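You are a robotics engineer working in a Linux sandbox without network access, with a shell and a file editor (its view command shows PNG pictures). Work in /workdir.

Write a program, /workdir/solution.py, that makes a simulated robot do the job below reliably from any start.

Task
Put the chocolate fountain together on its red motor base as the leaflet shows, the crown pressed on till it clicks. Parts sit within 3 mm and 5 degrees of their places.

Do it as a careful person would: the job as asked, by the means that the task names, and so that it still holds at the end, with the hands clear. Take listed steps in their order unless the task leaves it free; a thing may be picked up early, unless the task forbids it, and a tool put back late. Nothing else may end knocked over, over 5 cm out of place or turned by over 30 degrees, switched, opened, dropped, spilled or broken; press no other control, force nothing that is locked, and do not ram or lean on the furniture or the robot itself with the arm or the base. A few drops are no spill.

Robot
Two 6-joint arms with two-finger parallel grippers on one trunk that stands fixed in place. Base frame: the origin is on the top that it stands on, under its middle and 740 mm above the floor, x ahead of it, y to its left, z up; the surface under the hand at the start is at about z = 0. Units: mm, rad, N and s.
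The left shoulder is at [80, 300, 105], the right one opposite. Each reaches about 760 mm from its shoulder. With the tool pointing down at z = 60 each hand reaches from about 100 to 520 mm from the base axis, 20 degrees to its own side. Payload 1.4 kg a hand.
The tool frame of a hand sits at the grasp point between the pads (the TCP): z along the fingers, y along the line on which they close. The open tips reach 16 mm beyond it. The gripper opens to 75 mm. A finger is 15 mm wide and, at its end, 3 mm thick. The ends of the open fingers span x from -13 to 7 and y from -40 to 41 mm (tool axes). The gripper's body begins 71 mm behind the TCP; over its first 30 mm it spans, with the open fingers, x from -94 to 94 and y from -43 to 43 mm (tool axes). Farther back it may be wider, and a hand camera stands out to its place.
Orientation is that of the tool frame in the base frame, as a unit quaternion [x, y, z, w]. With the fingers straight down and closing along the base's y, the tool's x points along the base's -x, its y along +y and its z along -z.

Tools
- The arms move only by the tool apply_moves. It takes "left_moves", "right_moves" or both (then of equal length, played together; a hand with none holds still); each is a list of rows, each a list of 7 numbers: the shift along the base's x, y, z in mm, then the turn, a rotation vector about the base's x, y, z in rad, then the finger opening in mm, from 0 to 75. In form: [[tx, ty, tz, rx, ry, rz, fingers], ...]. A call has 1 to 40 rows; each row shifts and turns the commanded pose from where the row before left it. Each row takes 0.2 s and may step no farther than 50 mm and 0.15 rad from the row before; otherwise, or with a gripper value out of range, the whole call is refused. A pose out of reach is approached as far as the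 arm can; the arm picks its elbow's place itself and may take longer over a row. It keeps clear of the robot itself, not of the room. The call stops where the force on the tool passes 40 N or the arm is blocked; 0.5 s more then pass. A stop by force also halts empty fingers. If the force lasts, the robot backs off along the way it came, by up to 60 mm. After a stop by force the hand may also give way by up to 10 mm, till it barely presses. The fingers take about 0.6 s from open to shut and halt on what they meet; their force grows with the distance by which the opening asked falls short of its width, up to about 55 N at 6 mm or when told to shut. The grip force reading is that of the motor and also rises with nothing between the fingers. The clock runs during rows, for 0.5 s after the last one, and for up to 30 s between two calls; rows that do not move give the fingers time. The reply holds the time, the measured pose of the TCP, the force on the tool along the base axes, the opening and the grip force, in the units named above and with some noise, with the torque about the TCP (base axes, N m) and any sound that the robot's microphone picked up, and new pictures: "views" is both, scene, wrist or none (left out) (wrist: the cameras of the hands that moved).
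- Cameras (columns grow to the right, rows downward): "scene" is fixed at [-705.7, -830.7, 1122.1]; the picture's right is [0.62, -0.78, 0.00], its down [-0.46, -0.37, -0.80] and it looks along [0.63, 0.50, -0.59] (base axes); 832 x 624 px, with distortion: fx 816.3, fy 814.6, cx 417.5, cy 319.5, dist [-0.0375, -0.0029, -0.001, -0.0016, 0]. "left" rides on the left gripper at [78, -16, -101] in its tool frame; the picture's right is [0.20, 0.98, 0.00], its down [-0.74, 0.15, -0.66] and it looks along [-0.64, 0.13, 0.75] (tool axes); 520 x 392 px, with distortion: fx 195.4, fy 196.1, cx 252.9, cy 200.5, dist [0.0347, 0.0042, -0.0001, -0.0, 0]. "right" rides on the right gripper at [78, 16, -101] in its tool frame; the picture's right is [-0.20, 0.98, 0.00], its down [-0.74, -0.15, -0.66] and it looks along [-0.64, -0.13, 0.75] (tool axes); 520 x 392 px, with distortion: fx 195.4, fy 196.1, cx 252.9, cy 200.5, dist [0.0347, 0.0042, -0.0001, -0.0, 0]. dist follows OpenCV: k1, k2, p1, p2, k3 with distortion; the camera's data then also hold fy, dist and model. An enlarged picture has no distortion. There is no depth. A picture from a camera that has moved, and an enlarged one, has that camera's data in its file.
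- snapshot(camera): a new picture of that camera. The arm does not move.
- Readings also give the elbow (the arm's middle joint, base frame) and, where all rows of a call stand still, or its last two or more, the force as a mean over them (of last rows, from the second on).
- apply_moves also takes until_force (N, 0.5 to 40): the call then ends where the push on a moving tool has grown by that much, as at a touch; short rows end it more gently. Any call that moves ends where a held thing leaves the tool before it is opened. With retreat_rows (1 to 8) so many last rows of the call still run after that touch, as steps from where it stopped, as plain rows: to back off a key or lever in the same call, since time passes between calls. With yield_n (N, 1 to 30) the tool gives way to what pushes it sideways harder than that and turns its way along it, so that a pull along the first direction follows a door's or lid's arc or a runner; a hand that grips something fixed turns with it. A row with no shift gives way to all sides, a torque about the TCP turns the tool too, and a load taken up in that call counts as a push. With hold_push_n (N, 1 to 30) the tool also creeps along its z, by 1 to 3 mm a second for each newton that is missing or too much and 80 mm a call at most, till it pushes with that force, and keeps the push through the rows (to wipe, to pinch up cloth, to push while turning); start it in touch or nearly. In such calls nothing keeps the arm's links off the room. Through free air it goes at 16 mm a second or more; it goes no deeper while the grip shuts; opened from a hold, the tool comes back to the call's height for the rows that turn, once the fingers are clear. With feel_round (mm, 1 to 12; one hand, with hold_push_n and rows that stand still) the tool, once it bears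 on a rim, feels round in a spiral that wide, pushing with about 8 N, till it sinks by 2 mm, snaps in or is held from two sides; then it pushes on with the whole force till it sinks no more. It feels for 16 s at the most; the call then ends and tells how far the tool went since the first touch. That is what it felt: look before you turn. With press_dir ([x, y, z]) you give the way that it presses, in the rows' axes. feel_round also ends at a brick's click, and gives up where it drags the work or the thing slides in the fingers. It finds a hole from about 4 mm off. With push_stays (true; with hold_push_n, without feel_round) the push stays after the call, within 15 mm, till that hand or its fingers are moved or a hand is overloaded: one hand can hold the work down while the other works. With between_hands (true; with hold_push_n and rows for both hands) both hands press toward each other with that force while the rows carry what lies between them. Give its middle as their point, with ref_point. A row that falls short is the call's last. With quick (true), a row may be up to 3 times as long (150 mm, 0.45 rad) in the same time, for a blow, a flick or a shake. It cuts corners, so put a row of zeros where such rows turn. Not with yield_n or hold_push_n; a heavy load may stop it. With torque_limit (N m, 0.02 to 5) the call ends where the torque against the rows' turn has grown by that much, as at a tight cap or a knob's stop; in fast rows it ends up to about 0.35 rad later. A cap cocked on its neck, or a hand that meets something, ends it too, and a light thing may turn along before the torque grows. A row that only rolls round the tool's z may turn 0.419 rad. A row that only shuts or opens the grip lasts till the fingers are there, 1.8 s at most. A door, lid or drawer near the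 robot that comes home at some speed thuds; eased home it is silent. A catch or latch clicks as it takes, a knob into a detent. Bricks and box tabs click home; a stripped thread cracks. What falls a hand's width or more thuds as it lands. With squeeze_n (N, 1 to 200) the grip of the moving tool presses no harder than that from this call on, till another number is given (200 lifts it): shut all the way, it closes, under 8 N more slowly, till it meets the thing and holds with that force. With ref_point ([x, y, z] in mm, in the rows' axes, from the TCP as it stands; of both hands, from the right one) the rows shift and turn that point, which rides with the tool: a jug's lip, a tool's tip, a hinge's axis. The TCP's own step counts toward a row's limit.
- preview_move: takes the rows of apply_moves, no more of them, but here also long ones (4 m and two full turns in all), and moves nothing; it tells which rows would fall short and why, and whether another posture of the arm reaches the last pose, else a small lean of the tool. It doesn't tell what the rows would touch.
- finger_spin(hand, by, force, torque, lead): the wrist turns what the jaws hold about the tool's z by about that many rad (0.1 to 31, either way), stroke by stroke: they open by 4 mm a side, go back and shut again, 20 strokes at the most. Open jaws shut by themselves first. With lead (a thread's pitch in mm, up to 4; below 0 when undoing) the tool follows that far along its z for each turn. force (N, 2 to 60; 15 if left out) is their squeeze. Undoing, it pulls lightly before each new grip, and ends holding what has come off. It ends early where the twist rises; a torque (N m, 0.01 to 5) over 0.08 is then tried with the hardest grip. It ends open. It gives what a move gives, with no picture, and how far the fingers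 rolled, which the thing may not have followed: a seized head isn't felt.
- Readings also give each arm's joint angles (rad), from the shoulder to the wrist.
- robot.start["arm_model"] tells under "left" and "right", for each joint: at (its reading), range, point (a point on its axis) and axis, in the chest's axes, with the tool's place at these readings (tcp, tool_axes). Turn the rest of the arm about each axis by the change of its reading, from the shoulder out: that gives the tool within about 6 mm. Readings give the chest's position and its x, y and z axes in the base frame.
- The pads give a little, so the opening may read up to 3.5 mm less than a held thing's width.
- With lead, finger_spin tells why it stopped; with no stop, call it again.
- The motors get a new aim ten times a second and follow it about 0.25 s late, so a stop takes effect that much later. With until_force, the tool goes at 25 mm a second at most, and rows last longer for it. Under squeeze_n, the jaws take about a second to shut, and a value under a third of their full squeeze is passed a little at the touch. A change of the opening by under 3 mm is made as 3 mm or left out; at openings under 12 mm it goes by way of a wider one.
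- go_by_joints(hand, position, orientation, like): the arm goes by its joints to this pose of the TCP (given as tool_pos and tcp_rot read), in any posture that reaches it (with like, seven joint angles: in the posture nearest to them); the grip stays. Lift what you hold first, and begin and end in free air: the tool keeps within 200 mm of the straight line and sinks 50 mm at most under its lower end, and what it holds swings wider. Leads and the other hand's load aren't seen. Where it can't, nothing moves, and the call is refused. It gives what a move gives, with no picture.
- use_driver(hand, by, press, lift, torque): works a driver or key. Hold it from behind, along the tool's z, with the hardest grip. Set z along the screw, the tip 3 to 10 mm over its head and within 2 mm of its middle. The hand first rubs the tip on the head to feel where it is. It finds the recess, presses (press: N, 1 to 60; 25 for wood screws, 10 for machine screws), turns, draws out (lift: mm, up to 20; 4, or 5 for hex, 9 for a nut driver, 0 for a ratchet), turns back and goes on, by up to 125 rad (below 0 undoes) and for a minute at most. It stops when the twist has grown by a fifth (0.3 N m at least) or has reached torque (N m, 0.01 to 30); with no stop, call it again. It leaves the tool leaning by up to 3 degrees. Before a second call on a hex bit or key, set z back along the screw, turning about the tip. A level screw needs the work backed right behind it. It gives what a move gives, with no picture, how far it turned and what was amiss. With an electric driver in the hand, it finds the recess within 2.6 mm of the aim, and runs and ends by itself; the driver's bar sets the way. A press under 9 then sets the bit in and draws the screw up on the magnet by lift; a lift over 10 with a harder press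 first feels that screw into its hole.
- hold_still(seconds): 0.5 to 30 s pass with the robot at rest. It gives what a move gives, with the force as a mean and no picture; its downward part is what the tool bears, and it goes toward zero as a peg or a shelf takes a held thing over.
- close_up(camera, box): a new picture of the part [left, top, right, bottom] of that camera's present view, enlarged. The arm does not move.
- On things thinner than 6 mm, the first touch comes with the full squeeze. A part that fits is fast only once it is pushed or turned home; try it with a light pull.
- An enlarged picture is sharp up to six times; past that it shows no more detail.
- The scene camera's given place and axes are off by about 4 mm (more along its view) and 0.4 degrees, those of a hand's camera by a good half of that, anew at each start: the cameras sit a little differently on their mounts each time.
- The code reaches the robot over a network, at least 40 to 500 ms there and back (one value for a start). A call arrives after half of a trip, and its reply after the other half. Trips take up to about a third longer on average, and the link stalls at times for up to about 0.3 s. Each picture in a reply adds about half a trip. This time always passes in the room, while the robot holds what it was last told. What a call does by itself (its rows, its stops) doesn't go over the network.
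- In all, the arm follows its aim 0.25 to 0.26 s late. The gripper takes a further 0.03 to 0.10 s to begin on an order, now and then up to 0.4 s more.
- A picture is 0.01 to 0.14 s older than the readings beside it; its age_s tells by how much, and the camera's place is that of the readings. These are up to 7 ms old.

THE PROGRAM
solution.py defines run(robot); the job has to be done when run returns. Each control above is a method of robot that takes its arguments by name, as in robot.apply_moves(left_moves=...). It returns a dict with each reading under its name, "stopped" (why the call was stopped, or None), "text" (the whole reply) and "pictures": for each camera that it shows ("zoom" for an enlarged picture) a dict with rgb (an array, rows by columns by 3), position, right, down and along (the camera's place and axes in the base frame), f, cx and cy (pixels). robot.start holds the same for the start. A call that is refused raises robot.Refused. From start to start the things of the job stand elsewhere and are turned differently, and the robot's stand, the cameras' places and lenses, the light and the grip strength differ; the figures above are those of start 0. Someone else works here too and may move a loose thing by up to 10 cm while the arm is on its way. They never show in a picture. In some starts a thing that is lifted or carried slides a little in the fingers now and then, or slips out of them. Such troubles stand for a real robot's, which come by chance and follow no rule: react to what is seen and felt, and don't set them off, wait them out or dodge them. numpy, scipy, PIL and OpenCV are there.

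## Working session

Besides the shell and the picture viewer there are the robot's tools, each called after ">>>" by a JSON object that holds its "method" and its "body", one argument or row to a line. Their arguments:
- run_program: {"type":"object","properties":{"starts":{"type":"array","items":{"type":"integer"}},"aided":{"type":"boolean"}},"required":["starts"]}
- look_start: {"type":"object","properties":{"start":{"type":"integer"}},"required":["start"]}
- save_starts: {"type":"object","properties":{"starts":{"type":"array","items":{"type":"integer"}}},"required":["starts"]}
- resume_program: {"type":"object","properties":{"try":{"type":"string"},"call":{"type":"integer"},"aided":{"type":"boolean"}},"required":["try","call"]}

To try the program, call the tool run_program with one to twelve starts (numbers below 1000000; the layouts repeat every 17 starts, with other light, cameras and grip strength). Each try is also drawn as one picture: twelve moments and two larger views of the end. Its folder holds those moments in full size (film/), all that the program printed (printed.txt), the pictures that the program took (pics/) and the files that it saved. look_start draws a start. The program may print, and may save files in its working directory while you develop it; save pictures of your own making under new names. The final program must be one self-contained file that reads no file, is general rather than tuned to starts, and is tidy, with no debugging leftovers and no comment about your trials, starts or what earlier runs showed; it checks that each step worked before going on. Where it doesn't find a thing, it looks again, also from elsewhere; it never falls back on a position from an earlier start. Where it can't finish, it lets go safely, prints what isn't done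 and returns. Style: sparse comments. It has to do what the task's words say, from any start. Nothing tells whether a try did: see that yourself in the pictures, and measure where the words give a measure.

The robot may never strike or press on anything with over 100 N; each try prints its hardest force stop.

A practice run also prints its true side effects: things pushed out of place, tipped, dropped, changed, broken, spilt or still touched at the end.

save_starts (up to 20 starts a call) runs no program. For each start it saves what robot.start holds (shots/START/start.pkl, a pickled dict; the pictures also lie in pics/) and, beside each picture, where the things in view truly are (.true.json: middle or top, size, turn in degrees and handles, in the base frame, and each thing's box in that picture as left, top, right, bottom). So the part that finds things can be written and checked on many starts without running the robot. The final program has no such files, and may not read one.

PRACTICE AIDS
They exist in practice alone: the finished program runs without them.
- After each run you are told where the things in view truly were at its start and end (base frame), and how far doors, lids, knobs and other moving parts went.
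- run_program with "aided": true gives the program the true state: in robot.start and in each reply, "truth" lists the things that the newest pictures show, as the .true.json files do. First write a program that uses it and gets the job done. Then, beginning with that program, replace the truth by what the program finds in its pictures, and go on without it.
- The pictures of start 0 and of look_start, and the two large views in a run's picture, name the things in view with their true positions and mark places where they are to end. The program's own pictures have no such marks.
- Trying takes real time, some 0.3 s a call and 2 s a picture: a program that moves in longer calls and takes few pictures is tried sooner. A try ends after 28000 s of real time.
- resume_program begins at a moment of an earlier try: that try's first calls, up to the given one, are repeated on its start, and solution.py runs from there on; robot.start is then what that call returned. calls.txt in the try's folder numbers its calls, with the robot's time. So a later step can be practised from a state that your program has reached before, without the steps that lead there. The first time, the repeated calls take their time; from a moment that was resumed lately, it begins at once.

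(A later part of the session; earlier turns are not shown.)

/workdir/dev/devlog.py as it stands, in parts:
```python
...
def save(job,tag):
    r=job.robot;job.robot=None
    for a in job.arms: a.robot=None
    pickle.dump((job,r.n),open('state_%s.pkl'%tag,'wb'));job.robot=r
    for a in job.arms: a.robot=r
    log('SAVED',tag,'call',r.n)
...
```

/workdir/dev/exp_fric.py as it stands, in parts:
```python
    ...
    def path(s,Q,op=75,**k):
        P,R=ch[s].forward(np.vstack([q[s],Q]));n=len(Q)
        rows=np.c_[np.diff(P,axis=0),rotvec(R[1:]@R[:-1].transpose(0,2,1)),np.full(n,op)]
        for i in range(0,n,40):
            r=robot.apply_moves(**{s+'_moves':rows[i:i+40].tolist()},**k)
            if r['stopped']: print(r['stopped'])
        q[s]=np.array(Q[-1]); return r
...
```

```bash
cd /workdir && python - <<'E'
from PIL import Image, ImageDraw
import glob,os
fs=sorted(glob.glob('runs/068_start165/pics/*.png'))
sel=fs[-8:]+[f for f in fs if 'zoom' not in f][-4:]
W=400
im=Image.new('RGB',(W*4,W*3))
for i,f in enumerate(sel):
    p=Image.open(f).convert('RGB'); p.thumbnail((W,W))
    ImageDraw.Draw(p).text((3,3),os.path.basename(f),fill=(255,255,0))
    im.paste(p,((i%4)*W,(i//4)*W))
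im.save('pics/check165.png')
E
```

```text
(no output)
```

View /workdir/pics/check165.png

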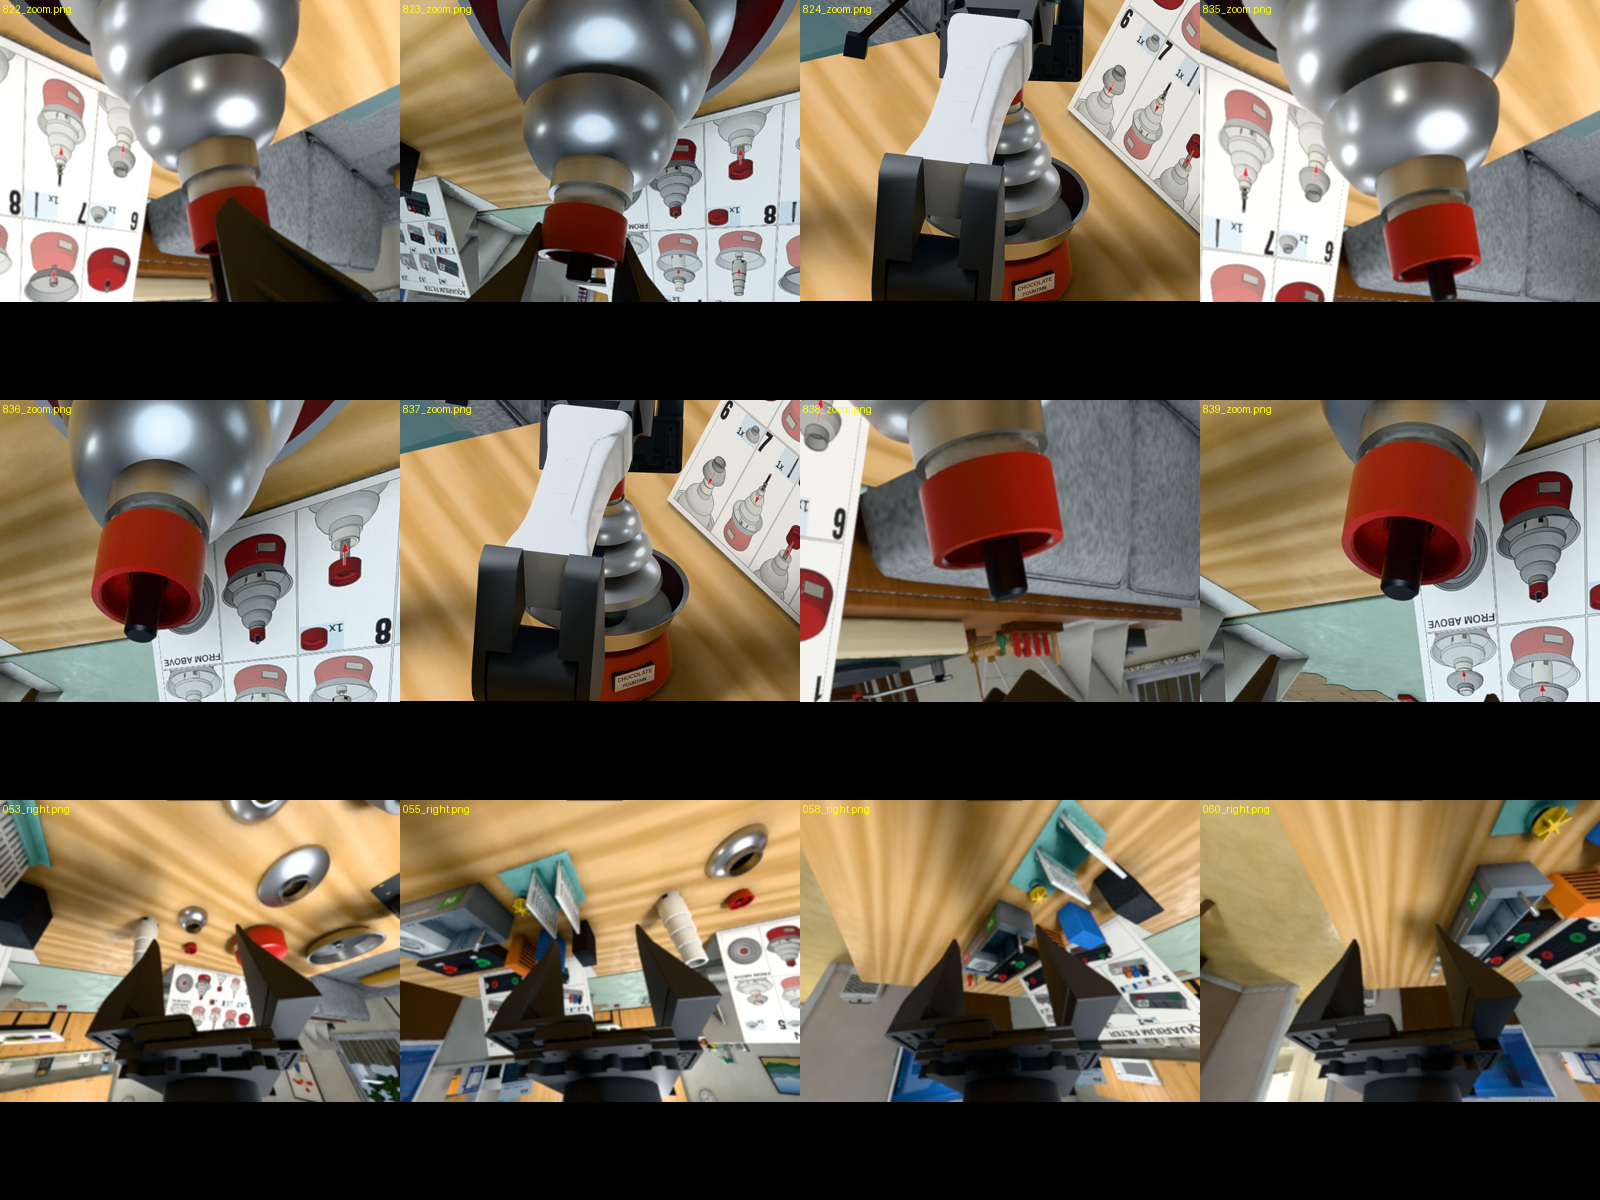

